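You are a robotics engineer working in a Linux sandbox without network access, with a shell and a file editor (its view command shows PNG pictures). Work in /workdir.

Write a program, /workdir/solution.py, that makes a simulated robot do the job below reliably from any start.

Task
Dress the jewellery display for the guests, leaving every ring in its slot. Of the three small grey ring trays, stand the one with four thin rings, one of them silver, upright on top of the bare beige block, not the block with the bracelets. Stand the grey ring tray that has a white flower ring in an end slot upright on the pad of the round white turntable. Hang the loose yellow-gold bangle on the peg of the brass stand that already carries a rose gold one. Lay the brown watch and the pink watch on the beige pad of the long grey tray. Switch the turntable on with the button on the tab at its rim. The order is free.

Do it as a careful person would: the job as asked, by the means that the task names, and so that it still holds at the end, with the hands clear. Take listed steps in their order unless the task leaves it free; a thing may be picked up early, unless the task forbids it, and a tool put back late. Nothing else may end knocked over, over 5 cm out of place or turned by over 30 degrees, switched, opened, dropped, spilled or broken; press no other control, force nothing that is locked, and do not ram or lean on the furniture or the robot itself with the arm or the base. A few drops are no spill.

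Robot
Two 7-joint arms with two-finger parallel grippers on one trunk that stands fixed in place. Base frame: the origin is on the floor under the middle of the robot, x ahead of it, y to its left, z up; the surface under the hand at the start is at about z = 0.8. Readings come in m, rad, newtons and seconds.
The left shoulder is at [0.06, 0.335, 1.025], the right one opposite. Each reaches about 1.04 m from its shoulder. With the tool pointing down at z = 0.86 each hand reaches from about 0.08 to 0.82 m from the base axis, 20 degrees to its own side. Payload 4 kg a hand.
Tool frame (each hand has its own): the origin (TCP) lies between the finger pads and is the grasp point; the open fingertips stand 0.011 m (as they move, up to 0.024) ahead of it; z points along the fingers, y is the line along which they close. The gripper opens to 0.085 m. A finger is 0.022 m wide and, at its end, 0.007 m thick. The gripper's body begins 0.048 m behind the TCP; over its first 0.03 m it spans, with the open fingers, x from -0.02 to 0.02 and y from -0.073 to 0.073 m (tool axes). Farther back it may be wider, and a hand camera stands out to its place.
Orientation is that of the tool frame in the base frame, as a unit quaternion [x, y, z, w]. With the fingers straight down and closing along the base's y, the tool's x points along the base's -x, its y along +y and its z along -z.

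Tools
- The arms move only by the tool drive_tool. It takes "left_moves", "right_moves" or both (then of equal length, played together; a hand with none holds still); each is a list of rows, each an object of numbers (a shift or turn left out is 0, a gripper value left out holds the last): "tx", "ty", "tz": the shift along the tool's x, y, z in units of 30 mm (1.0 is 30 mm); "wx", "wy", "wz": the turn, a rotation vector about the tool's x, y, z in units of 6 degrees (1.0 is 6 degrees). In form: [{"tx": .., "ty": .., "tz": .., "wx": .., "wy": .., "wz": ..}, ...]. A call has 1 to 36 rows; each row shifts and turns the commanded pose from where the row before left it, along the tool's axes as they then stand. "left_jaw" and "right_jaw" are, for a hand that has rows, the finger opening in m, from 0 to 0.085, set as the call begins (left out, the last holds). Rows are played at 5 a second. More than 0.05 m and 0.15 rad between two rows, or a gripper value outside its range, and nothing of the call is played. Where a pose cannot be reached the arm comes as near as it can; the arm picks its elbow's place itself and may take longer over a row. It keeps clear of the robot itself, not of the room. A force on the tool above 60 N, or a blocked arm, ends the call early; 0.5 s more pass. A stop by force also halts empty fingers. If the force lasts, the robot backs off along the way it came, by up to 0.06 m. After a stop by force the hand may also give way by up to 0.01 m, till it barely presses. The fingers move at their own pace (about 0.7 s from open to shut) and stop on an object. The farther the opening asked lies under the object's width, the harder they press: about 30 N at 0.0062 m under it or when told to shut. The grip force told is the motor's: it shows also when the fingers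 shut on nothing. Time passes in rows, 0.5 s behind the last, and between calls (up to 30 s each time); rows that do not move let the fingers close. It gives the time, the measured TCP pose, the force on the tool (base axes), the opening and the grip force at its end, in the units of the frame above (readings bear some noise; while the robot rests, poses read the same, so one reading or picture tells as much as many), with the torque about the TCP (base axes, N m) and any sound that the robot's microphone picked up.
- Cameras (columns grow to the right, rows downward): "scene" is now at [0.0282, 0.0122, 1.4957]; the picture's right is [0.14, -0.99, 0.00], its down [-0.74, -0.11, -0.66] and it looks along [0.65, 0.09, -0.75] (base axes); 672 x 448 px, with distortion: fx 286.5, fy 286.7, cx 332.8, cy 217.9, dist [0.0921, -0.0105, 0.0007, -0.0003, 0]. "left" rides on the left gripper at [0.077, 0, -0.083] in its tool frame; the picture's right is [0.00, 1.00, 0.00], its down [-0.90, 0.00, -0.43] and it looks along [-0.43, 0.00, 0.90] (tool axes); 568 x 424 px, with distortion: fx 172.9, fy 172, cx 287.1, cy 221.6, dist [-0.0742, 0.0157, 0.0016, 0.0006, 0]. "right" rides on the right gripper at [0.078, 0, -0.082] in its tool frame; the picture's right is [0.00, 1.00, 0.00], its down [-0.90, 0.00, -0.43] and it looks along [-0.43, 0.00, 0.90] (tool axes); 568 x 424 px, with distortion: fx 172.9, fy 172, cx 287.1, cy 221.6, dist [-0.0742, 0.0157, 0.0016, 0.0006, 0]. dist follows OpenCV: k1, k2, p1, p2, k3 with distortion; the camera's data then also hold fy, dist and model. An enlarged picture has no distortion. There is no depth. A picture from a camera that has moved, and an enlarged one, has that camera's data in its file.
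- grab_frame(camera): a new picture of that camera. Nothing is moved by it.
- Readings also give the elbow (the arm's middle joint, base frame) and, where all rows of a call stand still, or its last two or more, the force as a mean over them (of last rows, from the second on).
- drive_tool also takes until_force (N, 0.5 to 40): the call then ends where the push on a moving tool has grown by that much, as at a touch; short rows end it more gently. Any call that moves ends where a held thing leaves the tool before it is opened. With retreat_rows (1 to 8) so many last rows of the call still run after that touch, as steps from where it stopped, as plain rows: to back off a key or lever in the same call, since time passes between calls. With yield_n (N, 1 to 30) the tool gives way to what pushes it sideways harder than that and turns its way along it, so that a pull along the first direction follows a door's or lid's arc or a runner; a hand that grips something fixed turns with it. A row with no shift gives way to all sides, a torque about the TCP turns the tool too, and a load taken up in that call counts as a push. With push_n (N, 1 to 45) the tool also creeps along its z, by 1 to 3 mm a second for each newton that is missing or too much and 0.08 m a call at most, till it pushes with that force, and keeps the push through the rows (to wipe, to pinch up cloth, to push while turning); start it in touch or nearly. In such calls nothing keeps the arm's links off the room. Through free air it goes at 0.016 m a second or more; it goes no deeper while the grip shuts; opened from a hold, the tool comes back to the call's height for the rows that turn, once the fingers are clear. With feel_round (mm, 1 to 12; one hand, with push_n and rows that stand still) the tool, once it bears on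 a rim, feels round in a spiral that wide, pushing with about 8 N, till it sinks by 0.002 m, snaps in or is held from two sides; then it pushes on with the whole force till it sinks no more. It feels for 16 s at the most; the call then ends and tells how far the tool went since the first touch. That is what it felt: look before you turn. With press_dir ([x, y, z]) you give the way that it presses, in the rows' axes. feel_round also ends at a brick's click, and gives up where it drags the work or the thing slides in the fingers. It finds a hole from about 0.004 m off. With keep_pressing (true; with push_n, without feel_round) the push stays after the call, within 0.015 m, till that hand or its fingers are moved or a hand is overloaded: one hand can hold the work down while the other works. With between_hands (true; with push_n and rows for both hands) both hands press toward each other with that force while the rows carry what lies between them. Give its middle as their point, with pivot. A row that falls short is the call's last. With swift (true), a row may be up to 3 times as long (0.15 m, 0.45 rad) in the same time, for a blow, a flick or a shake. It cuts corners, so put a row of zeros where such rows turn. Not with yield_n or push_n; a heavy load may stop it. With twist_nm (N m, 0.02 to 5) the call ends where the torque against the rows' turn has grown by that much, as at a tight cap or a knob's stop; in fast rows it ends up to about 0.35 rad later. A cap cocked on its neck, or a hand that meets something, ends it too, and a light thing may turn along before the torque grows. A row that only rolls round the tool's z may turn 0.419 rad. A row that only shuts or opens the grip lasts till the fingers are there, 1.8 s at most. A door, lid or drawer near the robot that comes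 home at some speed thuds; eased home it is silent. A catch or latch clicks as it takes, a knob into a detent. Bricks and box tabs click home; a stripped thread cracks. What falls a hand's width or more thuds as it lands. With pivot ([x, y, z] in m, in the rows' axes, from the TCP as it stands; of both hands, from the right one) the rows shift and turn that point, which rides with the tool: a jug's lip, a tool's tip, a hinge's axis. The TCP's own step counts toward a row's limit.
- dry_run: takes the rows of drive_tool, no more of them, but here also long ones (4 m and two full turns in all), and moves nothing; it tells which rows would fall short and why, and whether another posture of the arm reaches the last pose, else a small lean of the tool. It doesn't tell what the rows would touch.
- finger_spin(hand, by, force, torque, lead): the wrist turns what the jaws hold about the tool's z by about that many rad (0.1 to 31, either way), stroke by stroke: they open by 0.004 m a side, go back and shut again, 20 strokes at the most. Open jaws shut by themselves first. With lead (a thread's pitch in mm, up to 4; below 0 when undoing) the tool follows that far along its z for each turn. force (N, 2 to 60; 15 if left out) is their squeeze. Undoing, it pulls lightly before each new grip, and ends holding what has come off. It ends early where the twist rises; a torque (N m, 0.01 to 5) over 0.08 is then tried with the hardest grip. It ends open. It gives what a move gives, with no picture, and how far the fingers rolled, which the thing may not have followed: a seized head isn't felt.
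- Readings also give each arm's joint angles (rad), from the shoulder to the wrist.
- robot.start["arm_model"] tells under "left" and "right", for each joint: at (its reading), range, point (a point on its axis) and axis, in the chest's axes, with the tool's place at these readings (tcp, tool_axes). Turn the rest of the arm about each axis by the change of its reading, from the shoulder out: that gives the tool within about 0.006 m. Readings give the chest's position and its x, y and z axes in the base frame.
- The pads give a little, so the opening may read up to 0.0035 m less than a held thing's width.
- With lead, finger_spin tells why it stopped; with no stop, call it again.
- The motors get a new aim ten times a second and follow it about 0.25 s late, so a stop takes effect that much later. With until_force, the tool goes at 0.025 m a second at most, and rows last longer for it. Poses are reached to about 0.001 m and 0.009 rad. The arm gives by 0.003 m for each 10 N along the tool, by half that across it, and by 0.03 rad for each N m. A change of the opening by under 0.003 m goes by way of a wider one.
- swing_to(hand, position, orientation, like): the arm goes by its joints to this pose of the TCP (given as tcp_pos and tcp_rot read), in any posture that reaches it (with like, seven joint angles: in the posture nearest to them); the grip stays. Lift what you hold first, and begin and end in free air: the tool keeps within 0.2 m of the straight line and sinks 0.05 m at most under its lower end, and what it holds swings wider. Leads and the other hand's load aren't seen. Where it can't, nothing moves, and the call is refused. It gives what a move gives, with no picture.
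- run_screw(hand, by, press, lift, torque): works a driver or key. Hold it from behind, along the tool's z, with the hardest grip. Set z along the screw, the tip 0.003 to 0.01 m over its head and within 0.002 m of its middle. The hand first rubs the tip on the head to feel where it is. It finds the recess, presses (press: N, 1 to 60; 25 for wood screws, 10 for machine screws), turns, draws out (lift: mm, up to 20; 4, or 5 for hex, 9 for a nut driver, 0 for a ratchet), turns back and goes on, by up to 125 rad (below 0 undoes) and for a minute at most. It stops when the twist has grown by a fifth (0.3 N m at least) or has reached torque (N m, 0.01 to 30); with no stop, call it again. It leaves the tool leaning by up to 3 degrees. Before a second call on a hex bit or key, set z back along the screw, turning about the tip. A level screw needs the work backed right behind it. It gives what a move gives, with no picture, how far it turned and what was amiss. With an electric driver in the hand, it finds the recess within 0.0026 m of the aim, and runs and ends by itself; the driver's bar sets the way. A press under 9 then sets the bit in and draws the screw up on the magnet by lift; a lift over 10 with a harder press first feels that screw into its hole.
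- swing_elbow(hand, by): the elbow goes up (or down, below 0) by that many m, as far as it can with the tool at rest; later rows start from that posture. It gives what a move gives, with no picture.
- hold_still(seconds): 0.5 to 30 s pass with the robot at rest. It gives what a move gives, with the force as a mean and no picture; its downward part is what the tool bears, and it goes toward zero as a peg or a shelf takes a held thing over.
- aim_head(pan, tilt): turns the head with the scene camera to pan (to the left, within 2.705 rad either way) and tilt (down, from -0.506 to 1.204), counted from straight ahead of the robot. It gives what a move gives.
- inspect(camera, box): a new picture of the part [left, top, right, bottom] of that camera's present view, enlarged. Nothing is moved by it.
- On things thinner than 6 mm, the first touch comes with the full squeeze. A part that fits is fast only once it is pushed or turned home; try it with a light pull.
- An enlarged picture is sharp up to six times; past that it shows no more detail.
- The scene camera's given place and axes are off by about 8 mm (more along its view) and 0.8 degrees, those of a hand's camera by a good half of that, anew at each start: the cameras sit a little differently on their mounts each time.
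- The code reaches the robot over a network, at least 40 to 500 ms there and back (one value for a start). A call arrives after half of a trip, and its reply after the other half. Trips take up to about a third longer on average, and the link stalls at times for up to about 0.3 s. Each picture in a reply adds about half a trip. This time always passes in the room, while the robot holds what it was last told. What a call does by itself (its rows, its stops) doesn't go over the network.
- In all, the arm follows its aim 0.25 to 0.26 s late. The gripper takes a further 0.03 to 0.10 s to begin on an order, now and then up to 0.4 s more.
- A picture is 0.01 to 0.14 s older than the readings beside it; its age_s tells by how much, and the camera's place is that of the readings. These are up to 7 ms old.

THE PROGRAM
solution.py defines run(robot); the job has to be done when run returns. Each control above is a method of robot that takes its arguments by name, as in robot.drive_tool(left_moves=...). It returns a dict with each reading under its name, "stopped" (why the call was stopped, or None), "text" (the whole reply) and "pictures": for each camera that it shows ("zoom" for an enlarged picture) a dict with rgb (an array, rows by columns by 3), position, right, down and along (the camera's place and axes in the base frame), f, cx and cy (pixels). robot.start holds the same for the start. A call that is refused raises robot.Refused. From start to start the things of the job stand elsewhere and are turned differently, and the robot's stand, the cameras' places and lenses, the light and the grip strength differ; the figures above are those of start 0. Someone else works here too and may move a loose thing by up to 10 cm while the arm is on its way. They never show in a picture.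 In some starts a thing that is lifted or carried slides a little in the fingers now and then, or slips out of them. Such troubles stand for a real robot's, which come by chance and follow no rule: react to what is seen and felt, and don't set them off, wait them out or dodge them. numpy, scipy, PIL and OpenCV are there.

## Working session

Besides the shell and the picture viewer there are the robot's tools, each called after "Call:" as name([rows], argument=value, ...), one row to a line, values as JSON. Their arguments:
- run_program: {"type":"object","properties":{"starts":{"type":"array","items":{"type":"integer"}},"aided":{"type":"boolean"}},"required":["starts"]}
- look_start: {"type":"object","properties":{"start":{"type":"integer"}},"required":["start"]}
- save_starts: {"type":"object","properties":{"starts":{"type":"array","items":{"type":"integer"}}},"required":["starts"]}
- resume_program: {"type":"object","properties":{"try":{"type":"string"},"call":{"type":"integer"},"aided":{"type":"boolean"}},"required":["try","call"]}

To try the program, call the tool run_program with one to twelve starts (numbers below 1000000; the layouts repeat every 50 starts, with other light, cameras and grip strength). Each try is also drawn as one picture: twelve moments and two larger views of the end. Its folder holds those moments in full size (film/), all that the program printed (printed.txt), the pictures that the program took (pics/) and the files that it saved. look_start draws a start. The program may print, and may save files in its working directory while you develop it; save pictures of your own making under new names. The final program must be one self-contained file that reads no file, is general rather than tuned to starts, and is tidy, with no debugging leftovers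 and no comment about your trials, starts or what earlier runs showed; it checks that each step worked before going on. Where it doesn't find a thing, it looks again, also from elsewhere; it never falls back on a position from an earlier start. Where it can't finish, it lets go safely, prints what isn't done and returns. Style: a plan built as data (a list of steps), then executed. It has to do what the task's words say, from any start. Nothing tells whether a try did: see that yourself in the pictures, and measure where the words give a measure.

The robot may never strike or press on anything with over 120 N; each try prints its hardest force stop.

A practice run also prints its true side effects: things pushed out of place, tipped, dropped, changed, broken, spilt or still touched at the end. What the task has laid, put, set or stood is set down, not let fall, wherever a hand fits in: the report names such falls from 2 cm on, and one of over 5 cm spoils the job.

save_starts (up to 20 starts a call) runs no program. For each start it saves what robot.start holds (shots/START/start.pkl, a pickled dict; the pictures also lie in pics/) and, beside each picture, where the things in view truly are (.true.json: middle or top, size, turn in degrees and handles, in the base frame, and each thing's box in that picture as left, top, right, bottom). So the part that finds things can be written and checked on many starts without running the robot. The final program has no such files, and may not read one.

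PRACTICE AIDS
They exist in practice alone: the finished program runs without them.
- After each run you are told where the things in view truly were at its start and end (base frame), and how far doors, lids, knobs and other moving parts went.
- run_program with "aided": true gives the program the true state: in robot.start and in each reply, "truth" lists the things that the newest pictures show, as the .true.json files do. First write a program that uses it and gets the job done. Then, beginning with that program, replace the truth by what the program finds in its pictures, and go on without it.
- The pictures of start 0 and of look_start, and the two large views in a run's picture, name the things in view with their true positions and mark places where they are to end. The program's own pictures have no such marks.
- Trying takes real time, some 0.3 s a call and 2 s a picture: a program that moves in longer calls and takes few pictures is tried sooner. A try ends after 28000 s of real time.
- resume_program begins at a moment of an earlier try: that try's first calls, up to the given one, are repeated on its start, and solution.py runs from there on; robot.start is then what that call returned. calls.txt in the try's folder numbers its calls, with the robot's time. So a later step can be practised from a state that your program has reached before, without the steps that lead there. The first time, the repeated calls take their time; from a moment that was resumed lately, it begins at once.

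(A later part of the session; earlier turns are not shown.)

View /workdir/view/a.png

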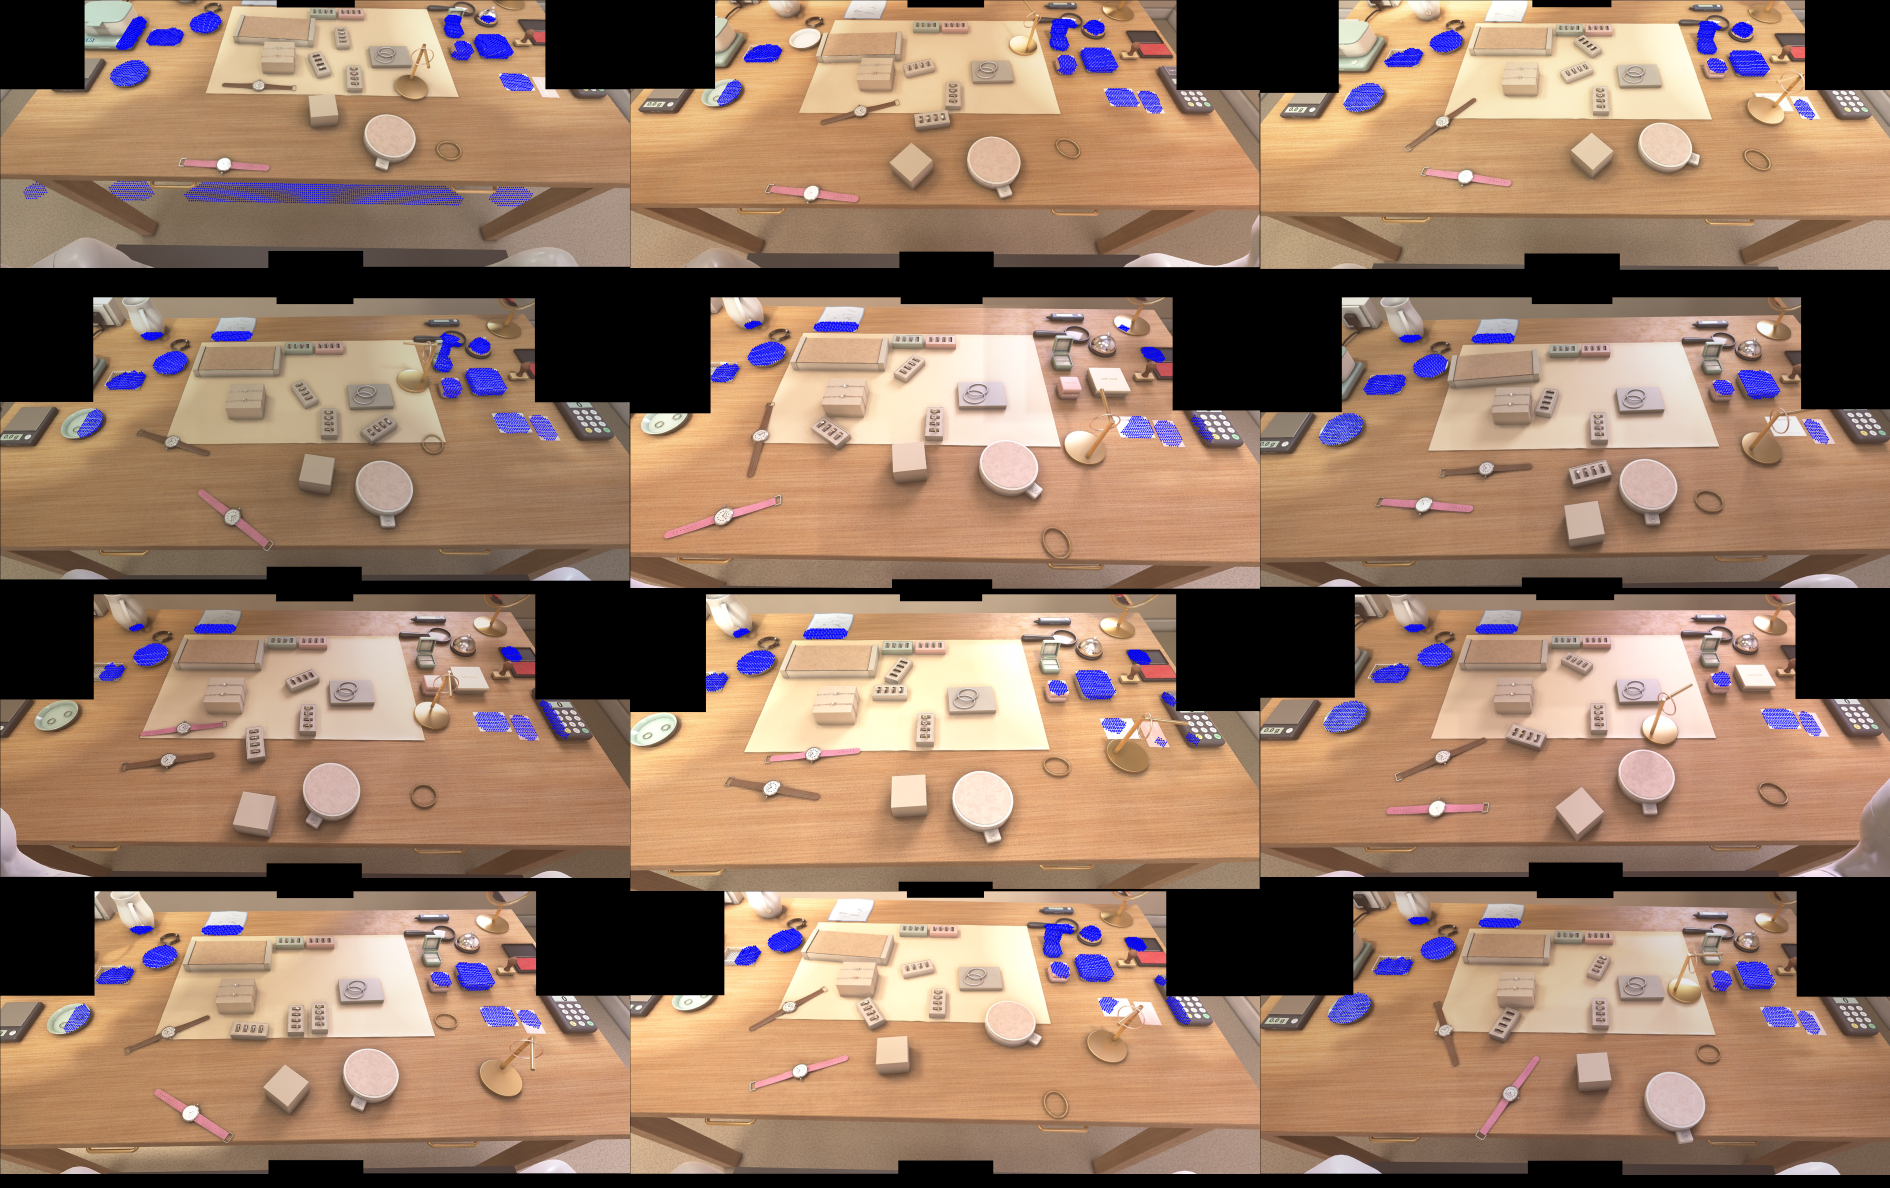

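```bash
cd /workdir && ls -la src dev && wc -l src/*
```

```text
dev:
total 108
drwxr-xr-x  2 agent agent 4096 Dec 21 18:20 .
drwxr-xr-x 10 agent agent 4096 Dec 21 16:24 ..
-rw-r--r--  1 agent agent 2077 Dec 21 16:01 base0.py
-rw-r--r--  1 agent agent 2398 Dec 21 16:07 base1.py
-rwxr-xr-x  1 agent agent  357 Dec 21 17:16 build.sh
-rw-r--r--  1 agent agent  640 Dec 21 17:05 data.py
-rw-r--r--  1 agent agent 2033 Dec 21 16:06 kin0.py
-rw-r--r--  1 agent agent 6508 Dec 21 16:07 lib0.py
-rw-r--r--  1 agent agent 3208 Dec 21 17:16 log.py
-rw-r--r--  1 agent agent  717 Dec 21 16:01 mont.py
-rw-r--r--  1 agent agent 1785 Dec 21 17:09 rect.py
-rw-r--r--  1 agent agent 2883 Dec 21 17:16 stub.py
-rw-r--r--  1 agent agent 1274 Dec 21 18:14 t10.py
-rw-r--r--  1 agent agent 1300 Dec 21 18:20 t11.py
-rw-r--r--  1 agent agent 1255 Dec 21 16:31 t2.py
-rw-r--r--  1 agent agent 1041 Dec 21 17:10 t3.py
-rw-r--r--  1 agent agent 2918 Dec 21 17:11 t4.py
-rw-r--r--  1 agent agent 1169 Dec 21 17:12 t5.py
-rw-r--r--  1 agent agent 1364 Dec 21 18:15 t6.py
-rw-r--r--  1 agent agent 1241 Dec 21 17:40 t7.py
-rw-r--r--  1 agent agent 1390 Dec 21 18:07 t8.py
-rw-r--r--  1 agent agent  995 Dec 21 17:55 t9.py
-rw-r--r--  1 agent agent 1231 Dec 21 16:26 test_plan.py
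-rw-r--r--  1 agent agent 2547 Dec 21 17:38 truemount.py
-rw-r--r--  1 agent agent 1667 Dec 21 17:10 truth.py
-rw-r--r--  1 agent agent 1294 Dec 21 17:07 vt.py

src:
total 92
drwxr-xr-x  2 agent agent  4096 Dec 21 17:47 .
drwxr-xr-x 10 agent agent  4096 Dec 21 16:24 ..
-rw-r--r--  1 agent agent  1007 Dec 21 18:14 a_head.py
-rw-r--r--  1 agent agent  5715 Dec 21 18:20 b_geom.py
-rw-r--r--  1 agent agent  2480 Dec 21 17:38 c_things.py
-rw-r--r--  1 agent agent  4834 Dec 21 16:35 d_arm.py
-rw-r--r--  1 agent agent  9819 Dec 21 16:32 e_plan.py
-rw-r--r--  1 agent agent  6673 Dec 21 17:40 f_view.py
-rw-r--r--  1 agent agent 10515 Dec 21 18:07 g_edges.py
-rw-r--r--  1 agent agent 15254 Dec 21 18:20 h_eyes.py
-rw-r--r--  1 agent agent 10313 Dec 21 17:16 k_job.py
   36 src/a_head.py
  137 src/b_geom.py
   54 src/c_things.py
  100 src/d_arm.py
  186 src/e_plan.py
  131 src/f_view.py
  191 src/g_edges.py
  241 src/h_eyes.py
  232 src/k_job.py
 1308 total
```

```bash
cd /workdir && cat src/a_head.py src/b_geom.py src/c_things.py src/d_arm.py
```

```text
"""Dresses the jewellery display: two ring trays, a bangle, two watches and the turntable's switch.

Poses are 4 x 4 matrices in the base frame. A thing's own frame lies in the middle of its
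footprint, with z up and x along its long side (toward the tab or the peg's tip, if it has one).
"""
import functools
import itertools
import math
from collections import namedtuple

import cv2
import numpy as np
from scipy import fft, ndimage, optimize
from scipy.spatial.transform import Rotation

Step = namedtuple("Step", "action thing target")

PLAN = [
    Step("lay", "brown watch", "long tray"),
    Step("lay", "pink watch", "long tray"),
    Step("hang", "gold bangle", "brass stand"),
    Step("stand", "thin ring tray", "bare block"),
    Step("stand", "flower ring tray", "turntable"),
    Step("switch on", "turntable", None),
]

TABLE = 0.8
SIDE = {"left": 1, "right": -1}
OPEN = 0.085
DEBUG = False; RATINGS = []; LOOKS = []


class Trouble(Exception):
    """Something did not go as it should."""


# ---------------------------------------------------------------------------------- geometry

def shifted(x=0.0, y=0.0, z=0.0):
    pose = np.eye(4)
    pose[:3, 3] = x, y, z
    return pose


def turned(axis, degrees):
    pose = np.eye(4)
    i, j = {"x": (1, 2), "y": (2, 0), "z": (0, 1)}[axis]
    pose[i, i] = pose[j, j] = math.cos(math.radians(degrees))
    pose[j, i] = math.sin(math.radians(degrees))
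    pose[i, j] = -pose[j, i]
    return pose


def posed(position, rotation):
    pose = shifted(*position)
    pose[:3, :3] = rotation.as_matrix()
    return pose


def inverse(pose):
    return np.linalg.inv(pose)


def carried(poses, points):
    """Where points of a frame lie when it has this pose (or each of these poses)."""
    return points @ np.swapaxes(poses[..., :3, :3], -1, -2) + poses[..., None, :3, 3]


def unit(vectors):
    return vectors / (np.linalg.norm(vectors, axis=-1, keepdims=True) + 1e-12)


def apart(a, b):
    return float(np.linalg.norm(a[:3, 3] - b[:3, 3]))


def heading(pose):
    return math.degrees(math.atan2(pose[1, 0], pose[0, 0]))


def wrapped(degrees, period=360):
    return (degrees + period / 2) % period - period / 2


def disc(radius):
    return np.hypot(*np.mgrid[-radius:radius + 1, -radius:radius + 1]) < radius + 0.5


DOWN = turned("y", 180)


def tilt_and_yaw(tool):
    """A tool's orientation as a yaw about the vertical, followed by a tilt (a rotation vector)."""
    tilt = unit(np.cross([0, 0, -1], tool[:3, 2])) * math.acos(np.clip(-tool[2, 2], -1, 1))
    return tilt, math.radians(heading(posed((0, 0, 0), Rotation.from_rotvec(-tilt)) @ tool @ DOWN))


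def line(start, goal, step=0.04, turn=0.13, winding=0):
    """Tool poses on the straight way from start (left out) to goal, with extra full turns of yaw."""
    (tilt0, yaw0), (tilt1, yaw1) = tilt_and_yaw(start), tilt_and_yaw(goal)
    spin = wrapped(yaw1 - yaw0, 2 * math.pi) + 2 * math.pi * winding
    count = math.ceil(max(apart(start, goal) / step, (abs(spin) + np.linalg.norm(tilt1 - tilt0)) / turn, 1))
    share = np.arange(1, count + 1)[:, None] / count
    poses = np.tile(np.eye(4), (count, 1, 1))
    poses[:, :3, :3] = (Rotation.from_rotvec(tilt0 + share * (tilt1 - tilt0))
                        * Rotation.from_rotvec((yaw0 + share * spin) * [0, 0, 1])).as_matrix() @ DOWN[:3, :3]
    poses[:, :3, 3] = start[:3, 3] + share * (goal[:3, 3] - start[:3, 3])
    return poses


def through(poses, **pace):
    return np.concatenate([line(a, b, **pace) for a, b in zip(poses, poses[1:])])


class Solid(namedtuple("Solid", "length width top bottom x y rounding", defaults=(0, 0, 0, 0))):
    """An upright box with rounded corners, in the frame of the thing that it is part of."""

    def distance(self, points):
        side = np.abs(points[..., :2] - (self.x, self.y)) - (self.length / 2, self.width / 2) + self.rounding
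        side = np.linalg.norm(np.maximum(side, 0), axis=-1) + np.minimum(side.max(-1), 0) - self.rounding
        rise = np.maximum(points[..., 2] - self.top, self.bottom - points[..., 2])
        return np.hypot(np.maximum(side, 0), np.maximum(rise, 0)) + np.minimum(np.maximum(side, rise), 0)

    def hides(self, eye, points, margin):
        """Which of the points it hides from the eye, when it is grown by the margin."""
        middle = np.array([self.x, self.y, (self.top + self.bottom) / 2])
        half = np.array([self.length, self.width, self.top - self.bottom]) / 2 + margin
        rays = points - eye + 1e-12
        a, b = (middle - half - eye) / rays, (middle + half - eye) / rays
        enter, leave = np.minimum(a, b).max(1), np.maximum(a, b).min(1)
        return (enter < leave) & (enter > 0) & (enter < 1)

    def skin(self, spacing):
        """Points on the surface."""
        spans = ((self.x - self.length / 2, self.length), (self.y - self.width / 2, self.width),
                 (self.bottom, self.top - self.bottom))
        axes = [np.linspace(low, low + size, math.ceil(size / spacing) + 1) for low, size in spans]
        points = np.stack(np.meshgrid(*axes), -1).reshape(-1, 3)
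        if self.rounding:
            core = np.array([self.length, self.width]) / 2 - self.rounding
            nearest = np.clip(points[:, :2], (self.x, self.y) - core, (self.x, self.y) + core)
            outward = points[:, :2] - nearest
            points[:, :2] = nearest + unit(outward) * np.minimum(np.linalg.norm(outward, axis=1), self.rounding)[:, None]
        return points[self.distance(points) > -1e-4]


def cylinder(diameter, top, bottom=0.0, x=0.0):
    return Solid(diameter, diameter, top, bottom, x, 0.0, diameter / 2)


def fingertip(gap):
    """How far the fingertips stand ahead of the TCP; they swing forward as they close."""
    return math.sqrt(0.0567 ** 2 - (gap / 2 - 0.0055) ** 2) - 0.0322


def gripper_solids(gap):
    """The fingers and the palm, in the tool frame."""
    tip = fingertip(gap)
    layers = [(0.022, 0.008, 0.0, 0.018), (0.024, 0.015, 0.018, 0.030),
              (0.027, 0.022, 0.030, 0.042), (0.039, 0.032, 0.042, 0.060)]
    return [Solid(width, thick, tip - near, tip - far, 0, side * (gap + thick) / 2)
            for width, thick, near, far in layers for side in (1, -1)] + [Solid(0.04, 0.122 + 0.28 * gap, -0.048, -0.095)]


@functools.lru_cache(64)
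def hand_skin(gap):
    """Points on the gripper, its body, its camera and the wrist, in the tool frame."""
    return np.concatenate([solid.skin(0.01) for solid in gripper_solids(gap)]
                          + [Solid(0.076, 0.09, -0.078, -0.14, 0, 0, 0.03).skin(0.015),
                             Solid(0.06, 0.095, -0.075, -0.145, 0.065).skin(0.015),
                             cylinder(0.1, -0.14, -0.36).skin(0.03)])


# ------------------------------------------------------------------------ the things' shapes

PEG_HEIGHT, PEG_TIP, PEG_RADIUS, POST, ROSE_BANGLE = 0.148, 0.06, 0.004, -0.03, -0.012
BANGLE_RADII, BANGLE_HEIGHT, BANGLE_BAND = (0.0325, 0.0275), 0.006, 0.003
BUTTON = (0.0806, 0.0, 0.017)
TOP = {"bare block": 0.052, "turntable": 0.034, "long tray": 0.031}

SOLIDS = {
    "ring tray": [Solid(0.098, 0.045, 0.021), Solid(0.078, 0.022, 0.032, 0.021)],
    "watch": [cylinder(0.04, 0.0105), Solid(0.235, 0.02, 0.006)],
    "gold bangle": [Solid(0.065, 0.055, BANGLE_HEIGHT, rounding=0.027)],
    "bare block": [Solid(0.075, 0.075, TOP["bare block"])],
    "bracelet block": [Solid(0.1, 0.097, 0.055)],
    "plinth": [Solid(0.13, 0.092, 0.021)],
    "long tray": [Solid(0.28, 0.122, TOP["long tray"]),
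                  Solid(0.018, 0.122, 0.034, x=0.131), Solid(0.018, 0.122, 0.034, x=-0.131)],
    "turntable": [cylinder(0.136, TOP["turntable"]), Solid(0.03, 0.03, BUTTON[2], x=0.077)],
    "brass stand": [cylinder(0.1, 0.008), cylinder(0.01, 0.155, x=POST),
                    Solid(PEG_TIP - POST, 2 * PEG_RADIUS, PEG_HEIGHT + PEG_RADIUS, PEG_HEIGHT - PEG_RADIUS,
                          (PEG_TIP + POST) / 2),
                    Solid(0.006, 0.036, 0.155, 0.089, ROSE_BANGLE), Solid(0.006, 0.063, 0.144, 0.1, ROSE_BANGLE)],
}


def kind_of(name):
    return next(kind for kind in SOLIDS if kind in name)


def oval(radii, z, count=48):
    angles = np.arange(count) * 2 * math.pi / count
    return np.stack([radii[0] * np.cos(angles), radii[1] * np.sin(angles), np.full(count, z)], 1)


@functools.lru_cache(None)
def skin_of(name):
    if name == "gold bangle":
        inside = np.subtract(BANGLE_RADII, BANGLE_BAND)
        return np.concatenate([oval(radii, z) for radii in (BANGLE_RADII, inside) for z in (0, BANGLE_HEIGHT)])
    return np.concatenate([solid.skin(0.012) for solid in SOLIDS[kind_of(name)]])


def clearance(points, places, without=()):
    """The least distance from these points to the things, whose poses are given by name."""
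    points = points.reshape(-1, 3)
    points = points[points[:, 2] < TABLE + 0.21]
    least = 0.05
    for name, place in places.items():
        near = points[np.abs(points[:, :2] - place[:2, 3]).max(1) < 0.2]
        if name not in without and len(near):
            near = carried(inverse(place), near)
            least = min(least, *(solid.distance(near).min() for solid in SOLIDS[kind_of(name)]))
    return least


# ---------------------------------------------------------------------------------- the arms

class Arm:
    """One arm with its gripper: what it reads, what it can reach, and its moves."""

    ELBOW_OUT = math.radians(35)

    def __init__(self, robot, readings, hand):
        self.robot, self.readings, self.hand, self.side = robot, readings, hand, SIDE[hand]
        model = robot.start["arm_model"][hand]
        joints = np.array(model["point"])
        self.shoulder = robot.start["chest position"] + joints[1] @ np.array(robot.start["chest axes"])
        self.upper_arm, self.forearm, self.wrist = np.linalg.norm(
            [joints[3] - joints[1], joints[5] - joints[3], model["tcp"] - joints[5]], axis=1)

    @property
    def tool(self):
        return posed(self.read("tcp_pos"), Rotation.from_quat(self.read("tcp_rot")))

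    @property
    def gap(self):
        return self.read("finger_gap")

    def read(self, name):
        return self.readings[f"{self.hand}_{name}"]

    def posture(self, tools):
        """With the elbow up and a little out: the stretch, the wrist's bend and the wrist's roll."""
        fingers = tools[..., :3, 2]
        reach = tools[..., :3, 3] - self.wrist * fingers - self.shoulder
        stretch = np.linalg.norm(reach, axis=-1, keepdims=True)
        ahead = reach / stretch
        left = unit(np.cross([0, 0, 1], ahead))
        bulge = math.cos(self.ELBOW_OUT) * np.cross(ahead, left) + self.side * math.sin(self.ELBOW_OUT) * left
        along = (stretch ** 2 + self.upper_arm ** 2 - self.forearm ** 2) / (2 * stretch)
        elbow = along * ahead + np.sqrt(np.maximum(self.upper_arm ** 2 - along ** 2, 0)) * bulge
        forearm = unit(reach - elbow)
        hinge = np.cross(forearm, fingers)
        roll = np.arctan2((hinge * tools[..., :3, 0]).sum(-1), -(hinge * tools[..., :3, 1]).sum(-1))
        return stretch[..., 0], np.arccos(np.clip((forearm * fingers).sum(-1), -1, 1)), -self.side * roll

    def reaches(self, tools):
        stretch, bend, roll = self.posture(tools)
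        return ((0.27 < stretch) & (stretch < self.upper_arm + self.forearm - 0.009)
                & (0.35 < bend) & (bend < 1.98) & (np.abs(roll) < 2.95))

    def can_follow(self, path):
        """Whether every pose is in reach and the wrist's roll stays off its stop between them."""
        return bool(self.reaches(path).all() and (np.abs(np.diff(self.posture(path)[2])) < 1).all())

    def rows(self, path):
        steps = inverse(np.concatenate([[self.tool], path[:-1]])) @ path
        numbers = np.hstack([steps[:, :3, 3] / 0.03, Rotation.from_matrix(steps[:, :3, :3]).as_rotvec(degrees=True) / 6])
        return [dict(zip(("tx", "ty", "tz", "wx", "wy", "wz"), row)) for row in numbers.tolist()]

    def rehearse(self, path):
        """Whether the robot itself finds the path in reach from where the tool is."""
        few = path[np.unique(np.linspace(0, len(path) - 1, 36).round().astype(int))]
        try:
            return "fall short" not in self.robot.dry_run(**{f"{self.hand}_moves": self.rows(few)})["text"]
        except self.robot.Refused:
            return False

    def drive(self, rows, gap=None, **options):
        if gap is not None:
            options[f"{self.hand}_jaw"] = float(np.clip(gap, 0, OPEN))
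        reply = self.robot.drive_tool(**{f"{self.hand}_moves": rows}, **options)
        self.readings.update(reply)
        return not reply["stopped"]

    def follow(self, path, **options):
        """Moves along the path; False if something stopped the arm."""
        rows = self.rows(np.asarray(path))
        size = math.ceil(len(rows) / math.ceil(len(rows) / 36))
        return all(self.drive(rows[i:i + size], **options) for i in range(0, len(rows), size))

    def move(self, goal, step=0.02, **options):
        return self.follow(line(self.tool, goal, step, 0.1), **options)

    def feel_to(self, goal, step=0.004, force=3.0):
        """Moves slowly; False if it touched something on the way."""
        return self.move(goal, step, until_force=force)

    def settle(self, goal):
        """Creeps to a pose close by and takes out what error is left; False if it touched something."""
        free = self.feel_to(goal, 0.0012, 2.0)
        if free and apart(self.tool, goal) > 0.0009:
            free = self.feel_to(goal, 0.0007, 2.0)
        return free

    def escape(self, goal):
        """Goes by the joints to a high pose, when no straight route leads there."""
        self.move(shifted(z=max(0.0, 1.03 - self.tool[2, 3])) @ self.tool)
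        self.readings.update(self.robot.swing_to(hand=self.hand, position=goal[:3, 3].tolist(),
                                                 orientation=Rotation.from_matrix(goal[:3, :3]).as_quat().tolist()))

    def set_gap(self, gap):
        self.drive([{"tx": 0.0}] * 4, gap)
```

```bash
cd /workdir && cat src/e_plan.py src/k_job.py
```

```text
# --------------------------------------------------------- grips, ways to put down, and routes

Grip = namedtuple("Grip", "cost tool held width opening")
Way = namedtuple("Way", "cost poses")
Choice = namedtuple("Choice", "arm grip way")


def pinch(width, height, bite, yaw, lean, tilt=0.0, along=0.0):
    """The tool's pose in a thing's frame for a grip across it, with the lowest fingertip corner at this height.

    The tool leans about its closing line (camera up if positive) and tilts that line. The grip
    point is where the fingertips' edge has risen by the bite, or else the middle of that edge.
    """
    tool = turned("z", yaw) @ turned("x", tilt) @ DOWN @ turned("y", lean)
    tip = fingertip(width)
    offset = max(0.0, 0.011 - bite / (abs(math.sin(math.radians(lean))) + 1e-9))
    point = carried(tool, np.array([[-math.copysign(offset, lean), 0, tip]]))[0]
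    corners = np.array([[x, y, tip] for x in (-0.011, 0.011) for y in (-width / 2 - 0.012, width / 2 + 0.012)])
    return shifted(along - point[0], -point[1], height - carried(tool, corners)[:, 2].min()) @ tool


def tray_grips():
    for flip, lean, tilt, along, room in itertools.product(
            (0, 180), range(-30, 41, 10), (0, 5, -5, 10, -10), (0, 0.013, -0.013, 0.026, -0.026), (0.016, 0.008)):
        cost = abs(lean - 2) + 6 * abs(tilt) + 1200 * abs(along) + 2500 * (0.016 - room)
        yield Grip(cost, pinch(0.045, 0.004, 0.008, flip, lean, tilt, along),
                   pinch(0.045, 0.004, 0.008, flip, lean, 0, along), 0.045, 0.045 + room)


def watch_grips():
    for flip, skew, lean, room in itertools.product((0, 180), range(-24, 25, 12), range(-30, 41, 10), (0.016, 0.008)):
        tool = pinch(0.04, 0.0017, 0.002, flip + skew, lean)
        yield Grip(abs(lean - 2) + abs(skew) + 2500 * (0.016 - room), tool, tool, 0.04, 0.04 + room)


def bangle_grips():
    for quarter, skew, lean in itertools.product(range(4), (0, 12, -12), (50, 40, 30, 20, 0)):
        width = 2 * BANGLE_RADII[1 - quarter % 2]
        tool = pinch(width, 0.0008, 0.0015, 90 * quarter + skew, lean)
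        yield Grip(abs(lean - 42) + 2 * abs(skew) + 15 * (quarter % 2), tool, tool, width, width + 0.012)


@functools.lru_cache(None)
def grips_for(kind):
    return list({"ring tray": tray_grips, "watch": watch_grips, "gold bangle": bangle_grips}[kind]())


def from_above(cost, pose):
    return Way(cost, np.array([shifted(z=0.035) @ pose, shifted(z=0.01) @ pose, pose]))


def ways_to_stand(target, place):
    """Upright in the middle of the target's top."""
    return [from_above(0, place @ shifted(z=TOP[target] + 0.0005) @ turned("z", yaw)) for yaw in range(0, 360, 45)]


def ways_to_lay(target, place):
    """Lengthwise in one of two lanes of the pad, the far one first; rolled a little if the reach needs it."""
    far = math.copysign(1, place[0, 1])
    return [from_above(cost + 7 * abs(roll),
                       place @ shifted(0, far * lane, TOP[target] + 0.001 + 0.031 * math.sin(math.radians(abs(roll))))
                       @ turned("x", roll) @ turned("z", flip))
            for (lane, cost), roll, flip in itertools.product(
                ((0.027, 0), (0.021, 20), (-0.03, 400), (-0.035, 420)), range(-24, 25, 4), (0, 180))]


@functools.lru_cache(None)
def ways_onto_peg():
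    """In the stand's frame: before the peg's tip, along the peg, and down until the bangle nearly hangs."""
    ways = []
    for side, swing, slant, roll in itertools.product((0, 180), (0, 15, -15), range(-40, 41, 10), np.arange(0, 360, 22.5)):
        ring = turned("z", side + swing) @ turned("y", 90 + slant) @ turned("z", roll) @ shifted(z=-BANGLE_HEIGHT / 2)
        points = carried(ring, skin_of("gold bangle"))
        crest = points[(np.abs(points[:, 1]) < PEG_RADIUS + 0.001) & (points[:, 2] > 0)]
        x = max(0.023 - crest[:, 0].mean() / 2, ROSE_BANGLE + 0.011 - points[:, 0].min())
        sag = crest[:, 2].min() - PEG_RADIUS - 0.002
        for short in (0, 0.005, 0.01) if x + crest[:, 0].mean() < PEG_TIP - 0.024 else ():
            stops = ((PEG_TIP + 0.012 - points[:, 0].min(), 0), (x, 0), (x, sag - short))
            ways.append(Way(1.5 * abs(slant) + 1.5 * abs(swing) + 6000 * short,
                            np.array([shifted(along, 0, PEG_HEIGHT - down) @ ring for along, down in stops])))
    return ways


def ways_to_hang(target, place):
    return [Way(way.cost, place @ way.poses) for way in ways_onto_peg()]


WAYS = {"stand": ways_to_stand, "lay": ways_to_lay, "hang": ways_to_hang}


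def backed_off(tool):
    """Where the tool waits before a grip and goes after letting go."""
    return shifted(z=0.015) @ tool @ shifted(z=-0.035)


def awkwardness(arm, tools):
    """A cost for tool poses that lean, tilt their closing line or strain the arm."""
    stretch, bend, roll = arm.posture(tools)
    lean = np.degrees(np.arccos(np.clip(-tools[..., 2, 2], -1, 1)))
    return (0.5 * lean + 2 * np.maximum(lean - 45, 0) + 40 * np.abs(tools[..., 2, 1])
            + 600 * np.maximum(stretch - 0.68, 0) + 40 * np.maximum(np.abs(roll) - 2.2, 0)
            + 80 * np.maximum(0.7 - bend, 0) + 40 * stretch + 300 * np.maximum(-arm.side * tools[..., 1, 3] - 0.1, 0))


class Planner:
    """Finds grips, ways and routes that are in reach and clear of the things where they were last seen."""

    def __init__(self, places):
        self.places = places

    def hand_fits(self, tools, gap, margin, without=()):
        skin = hand_skin(round(gap, 3))
        points = carried(tools, skin)
        return (points[..., skin[:, 2] < -0.045, 2].min() > TABLE + 0.03
                and clearance(points, self.places, without) > margin)

    def grip_fits(self, thing, grip):
        tool = self.places[thing] @ grip.tool
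        return self.hand_fits(line(backed_off(tool), tool, 0.015), grip.opening, 0.004, [thing])

    def has_room(self, step, way):
        return clearance(carried(way.poses, skin_of(step.thing)), self.places, [step.thing, step.target]) > 0.005

    def way_fits(self, step, grip, way):
        tools = way.poses @ grip.held
        skip = [step.thing] if step.action == "hang" else [step.thing, step.target]
        return (self.hand_fits(line(backed_off(tools[-1]), tools[-1], 0.015), grip.width + 0.007, 0.004, skip)
                and self.hand_fits(through(tools, step=0.015), grip.width, 0.004, skip))

    def route(self, arm, start, goal, gap, thing=None, held=None):
        """Tool poses from start to goal over the things, or None. A load travels low, an empty hand high."""
        skin, frame, pace = hand_skin(round(gap, 3)), np.eye(4), {}
        if thing:
            skin = np.concatenate([skin, carried(inverse(held), skin_of(thing))])
            pace = {"step": 0.025, "turn": 0.1}
            if thing != "gold bangle":
                frame = DOWN @ held
        for floor in (0.04, 0.07, 0.1, 0.13, 0.175) if thing else (0.18, 0.13, 0.1, 0.07):
            ends = [shifted(z=max(0.0, TABLE + floor - carried(end, skin)[:, 2].min())) @ end for end in (start, goal)]
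            a, b = ends @ inverse(frame)
            turn_first, turn_last = b.copy(), a.copy()
            turn_first[:3, 3], turn_last[:3, 3] = a[:3, 3], b[:3, 3]
            for winding, (c, d) in itertools.product((0, 1, -1), ((a, b), (a, turn_first), (turn_last, b))):
                legs = [line(a, c, **pace), line(c, d, winding=winding, **pace), line(d, b, **pace)]
                middle = np.concatenate(legs) @ frame
                path = np.concatenate([line(start, ends[0], **pace), middle, line(ends[1], goal, **pace)])
                if not arm.can_follow(path):
                    continue
                points = carried(middle, skin)
                if (points[..., 2].min() > TABLE + floor - 0.015 and clearance(points, self.places, [thing]) > 0.014
                        and clearance(carried(path, skin), self.places, [thing]) > 0.002):
                    return path
        return None

    def choices(self, step, arms, grips, holding=False):
        """Arms, grips and ways that can do the step, the easiest first."""
        ways = [way for way in WAYS[step.action](step.target, self.places[step.target]) if self.has_room(step, way)]
        if not ways:
            return
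        puts = np.array([way.poses for way in ways])[None, :, [0, -1]] @ np.array([g.held for g in grips])[:, None, None]
        costs = []
        for arm in arms:
            picks = np.array([arm.tool if holding else self.places[step.thing] @ grip.tool for grip in grips])
            cost = np.add.outer([grip.cost for grip in grips], [way.cost for way in ways])
            cost = cost + awkwardness(arm, picks)[:, None] + awkwardness(arm, puts).mean(-1)
            cost += 8 * np.abs(arm.posture(picks)[2][:, None] - arm.posture(puts[:, :, 0])[2])
            cost[~arm.reaches(puts).all(-1)] = np.inf
            if not holding:
                cost[~(arm.reaches(picks) & arm.reaches(shifted(z=0.05) @ picks))] = np.inf
            costs.append(cost)
        costs = np.array(costs)
        grip_fits = functools.lru_cache(None)(lambda g: holding or self.grip_fits(step.thing, grips[g]))
        tries = 0
        for a, g, w in zip(*np.unravel_index(np.argsort(costs, axis=None), costs.shape)):
            if np.isinf(costs[a, g, w]) or tries > 3000:
                return
            if not grip_fits(g):
                continue
            tries += 1
            arm, grip, way = arms[a], grips[g], ways[w]
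            start = arm.tool if holding else shifted(z=0.03) @ self.places[step.thing] @ grip.tool
            if (self.way_fits(step, grip, way) and arm.reaches(backed_off(puts[g, w, -1]))
                    and self.route(arm, start, puts[g, w, 0], grip.width, step.thing, grip.held) is not None):
                yield Choice(arm, grip, way)


# ----------------------------------------------------------------------------------- the job

Load = namedtuple("Load", "thing grip")


def hand_screens(tool, gap, load=None):
    screens = [(tool, gripper_solids(gap))]
    if load and load.thing != "gold bangle":
        screens.append((tool @ inverse(load.grip.held), SOLIDS[kind_of(load.thing)]))
    return screens


class Job:
    """Carries out the steps of the plan, looking before and after each."""

    def __init__(self, robot):
        self.robot = robot
        self.readings = dict(robot.start)
        self.arms = [Arm(robot, self.readings, hand) for hand in SIDE]
        self.cameras = Cameras(robot, self.arms)
        self.places = {}
        self.planner = Planner(self.places)
        self.eyes = Eyes(self.cameras, self.places)
        self.loads = {}

    # ---- moving about

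    def route(self, arm, goal):
        load = self.loads.get(arm)
        carry = (load.thing, load.grip.held) if load else ()
        path = self.planner.route(arm, arm.tool, goal, arm.gap, *carry)
        return path if path is not None and arm.rehearse(path) else None

    def travel(self, arm, goals):
        """Goes to the first of the goals that has a clear route."""
        for other in self.arms:
            if other is not arm:
                self.park(other)
        for goal in goals:
            path = self.route(arm, goal)
            if path is not None:
                if not arm.follow(path) or apart(arm.tool, goal) > 0.01:
                    if arm in self.loads:
                        self.look_in_hand(arm)
                    raise Trouble(f"the {arm.hand} arm was stopped on its way")
                return
        raise Trouble(f"the {arm.hand} arm has no clear route")

    def park(self, arm):
        """Takes the hand to its side, out of the head camera's view of the table."""
        rest = shifted(0.33, 0.58 * arm.side, 1.13) @ turned("z", 180) @ DOWN
        if apart(arm.tool, rest) < 0.02:
            return
        path = self.route(arm, rest)
        if path is None or not arm.follow(path):
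            arm.escape(rest)

    def vantages(self, arm, near, name):
        """Tool poses about this one from which the hand's camera sees most of the thing."""
        points = carried(self.places[name], skin_of(name))
        level = turned("z", math.degrees(tilt_and_yaw(near)[1]))[:3, :3]
        scored = []
        for offset in itertools.product((0, 0.04, 0.08, -0.04), (0, 0.05, -0.05), (0.0, 0.02) if arm in self.loads else (0.02, 0.05, 0.09)):
            tool = shifted(*level @ offset) @ near
            if arm.reaches(tool):
                seen = self.cameras.in_sight(arm.hand, tool, points, hand_screens(tool, arm.gap, self.loads.get(arm)))
                scored.append((1.5 * np.linalg.norm(offset) - seen.mean(), len(scored), tool))
        return [tool for *_, tool in sorted(scored)[:12]]

    # ---- looking

    def prepare(self):
        views = []
        for arm in self.arms:
            arm.follow(line(arm.tool, shifted(z=max(0, 1.07 - arm.tool[2, 3])) @ arm.tool), gap=OPEN)
            for x, y, yaw, lean in ((0.47, 0.26, 40, 0), (0.45, 0.3, 120, 25), (0.47, 0.36, 200, 25), (0.4, 0.38, 270, 0)):
                arm.follow(line(arm.tool, shifted(x, y * arm.side, 1.07) @ turned("z", yaw * arm.side) @ DOWN @ turned("y", lean)))
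                views.append((arm.hand, self.cameras.take(arm.hand), hand_screens(arm.tool, arm.gap)))
            self.park(arm)
        self.readings.update(self.robot.aim_head(pan=0.0, tilt=0.92))
        self.cameras.take("scene")
        self.eyes.calibrate(views)
        self.survey()

    def survey(self):
        for arm in self.arms:
            self.park(arm)
        self.eyes.survey()

    def look_at(self, arm, name):
        """Finds a thing from close by. Tells whether it is still about where it was last seen."""
        before = self.places[name]
        if not self.eyes.find(arm.hand, name, hand_screens(arm.tool, arm.gap, self.loads.get(arm))):
            raise Trouble(f"the {name} is not where it was last seen")
        points = skin_of(name)
        return np.abs(carried(before, points) - carried(self.places[name], points)).max() < 0.012

    def look_in_hand(self, arm):
        """Checks that the load is still held, and notes how it sits in the fingers."""
        thing, grip = self.loads[arm]
        if arm.gap < grip.width - 0.005:
            del self.loads[arm]
            raise Trouble(f"the {thing} has slipped out of the fingers")
        pose = self.eyes.find_held(arm.hand, thing, arm.tool @ inverse(grip.held), hand_screens(arm.tool, arm.gap))
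        if pose is not None:
            self.loads[arm] = Load(thing, grip._replace(held=inverse(pose) @ arm.tool))

    # ---- carrying

    def choose(self, step, arm=None):
        """The easiest way to do the step, with this arm's load if one is given."""
        arms, grips = ([arm], [self.loads[arm].grip]) if arm else (self.arms, grips_for(kind_of(step.thing)))
        for choice in self.planner.choices(step, arms, grips, holding=bool(arm)):
            return choice
        raise Trouble(f"no way in reach to {step.action} the {step.thing}")

    def pick_up(self, step):
        thing = step.thing
        for _ in range(4):
            arm, grip, _ = self.choose(step)
            self.travel(arm, self.vantages(arm, backed_off(self.places[thing] @ grip.tool), thing))
            if self.look_at(arm, thing) and self.planner.grip_fits(thing, grip):
                break
        else:
            raise Trouble(f"the {thing} does not keep its place")
        tool = self.places[thing] @ grip.tool
        arm.set_gap(grip.opening)
        self.approach(arm, backed_off(tool))
        if not self.look_at(arm, thing):
            raise Trouble(f"the {thing} has been moved")
        if not (arm.feel_to(shifted(z=0.004) @ tool) and arm.settle(tool)):
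            raise Trouble(f"the fingers touched something at the {thing}")
        arm.set_gap(grip.width - 0.009)
        if not -0.004 < arm.gap - grip.width < 0.005:
            raise Trouble(f"the fingers did not close on the {thing}")
        self.loads[arm] = Load(thing, grip)
        arm.move(shifted(z=0.03) @ arm.tool, 0.006)
        self.look_in_hand(arm)
        return arm

    def approach(self, arm, goal):
        """A short move straight to a pose close by, or by a route if something is in the way."""
        path = line(arm.tool, goal, 0.015, 0.1)
        load = self.loads.get(arm)
        skin = hand_skin(round(arm.gap, 3))
        if load:
            skin = np.concatenate([skin, carried(inverse(load.grip.held), skin_of(load.thing))])
        if not (arm.can_follow(path) and len(path) < 14
                and clearance(carried(path, skin), self.places, [load.thing] if load else []) > 0.005):
            self.travel(arm, [goal])
        elif not arm.follow(path):
            raise Trouble(f"the {arm.hand} arm was stopped on its way")

    def put_down(self, step, arm):
        for _ in range(4):
            _, grip, way = self.choose(step, arm)
            self.travel(arm, self.vantages(arm, way.poses[0] @ grip.held, step.target))
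            self.look_in_hand(arm)
            if self.look_at(arm, step.target):
                break
        else:
            raise Trouble(f"the {step.target} does not keep its place")
        _, grip, way = self.choose(step, arm)
        self.approach(arm, way.poses[0] @ grip.held)
        self.look_in_hand(arm)
        _, grip, way = self.choose(step, arm)
        first, second, last = way.poses @ grip.held
        self.approach(arm, first)
        if not arm.feel_to(second):
            raise Trouble(f"the {step.thing} touched something before the {step.target}")
        arm.settle(last)
        self.let_go(arm)

    def let_go(self, arm):
        thing, grip = self.loads.pop(arm)
        self.places[thing] = arm.tool @ inverse(grip.held)
        arm.set_gap(arm.gap + 0.008)
        arm.move(backed_off(arm.tool), 0.006)
        arm.set_gap(OPEN)

    def transfer(self, step):
        arm = self.pick_up(step)
        self.put_down(step, arm)
        self.travel(arm, self.vantages(arm, arm.tool, step.thing))
        self.eyes.find(arm.hand, step.thing, hand_screens(arm.tool, arm.gap))

    def switch_on(self, step):
        def over_button(flip):
            return (self.places[step.thing] @ shifted(*BUTTON) @ shifted(0.004, 0, fingertip(0))
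                    @ turned("z", 90 + flip) @ DOWN)

        arm, flip = min(itertools.product(self.arms, (0, 180)), key=lambda pair: awkwardness(pair[0], over_button(pair[1])))
        self.travel(arm, self.vantages(arm, shifted(z=0.06) @ over_button(flip), step.thing))
        self.look_at(arm, step.thing)
        arm.set_gap(0)
        self.approach(arm, shifted(z=0.05) @ over_button(flip))
        arm.feel_to(shifted(z=0.005) @ over_button(flip))
        arm.feel_to(shifted(z=-0.008) @ over_button(flip), 0.0007, 5.0)
        arm.move(shifted(z=0.06) @ arm.tool, 0.008)
        arm.set_gap(OPEN)

    def carry_out(self, step):
        if step.action == "switch on":
            self.switch_on(step)
        else:
            self.transfer(step)


def run(robot):
    job = Job(robot)
    job.prepare()
    p = job.places['third ring tray']; arm = job.arms[0 if p[1, 3] > 0 else 1]
    try:
        job.travel(arm, [shifted(*p[:2, 3], 0.9) @ turned('z', 90 - 90 * arm.side + 180 * 0) @ shifted(-d) @ DOWN @ turned('y', lean) for d, lean in ((0, 0), (0.03, -15), (0.08, -30))]); job.eyes.find(arm.hand, 'third ring tray', [])
    except Trouble as e: print('third', e)
    for step in PLAN:
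        for attempt in range(3):
            try:
                job.carry_out(step)
                break
            except Trouble as trouble:
                print(trouble, job.readings['time'])
                for arm in job.arms:
                    if arm in job.loads:
                        return
                    if arm.gap < 0.08 and arm.tool[2, 3] > 0.88: arm.set_gap(OPEN)
                    if arm.gap < 0.08:
                        arm.set_gap(arm.gap + 0.004 if arm.gap > 0.055 else 0.056)
                        arm.move(backed_off(arm.tool), 0.006)
                        arm.set_gap(OPEN)
                job.survey()
    job.survey()
```

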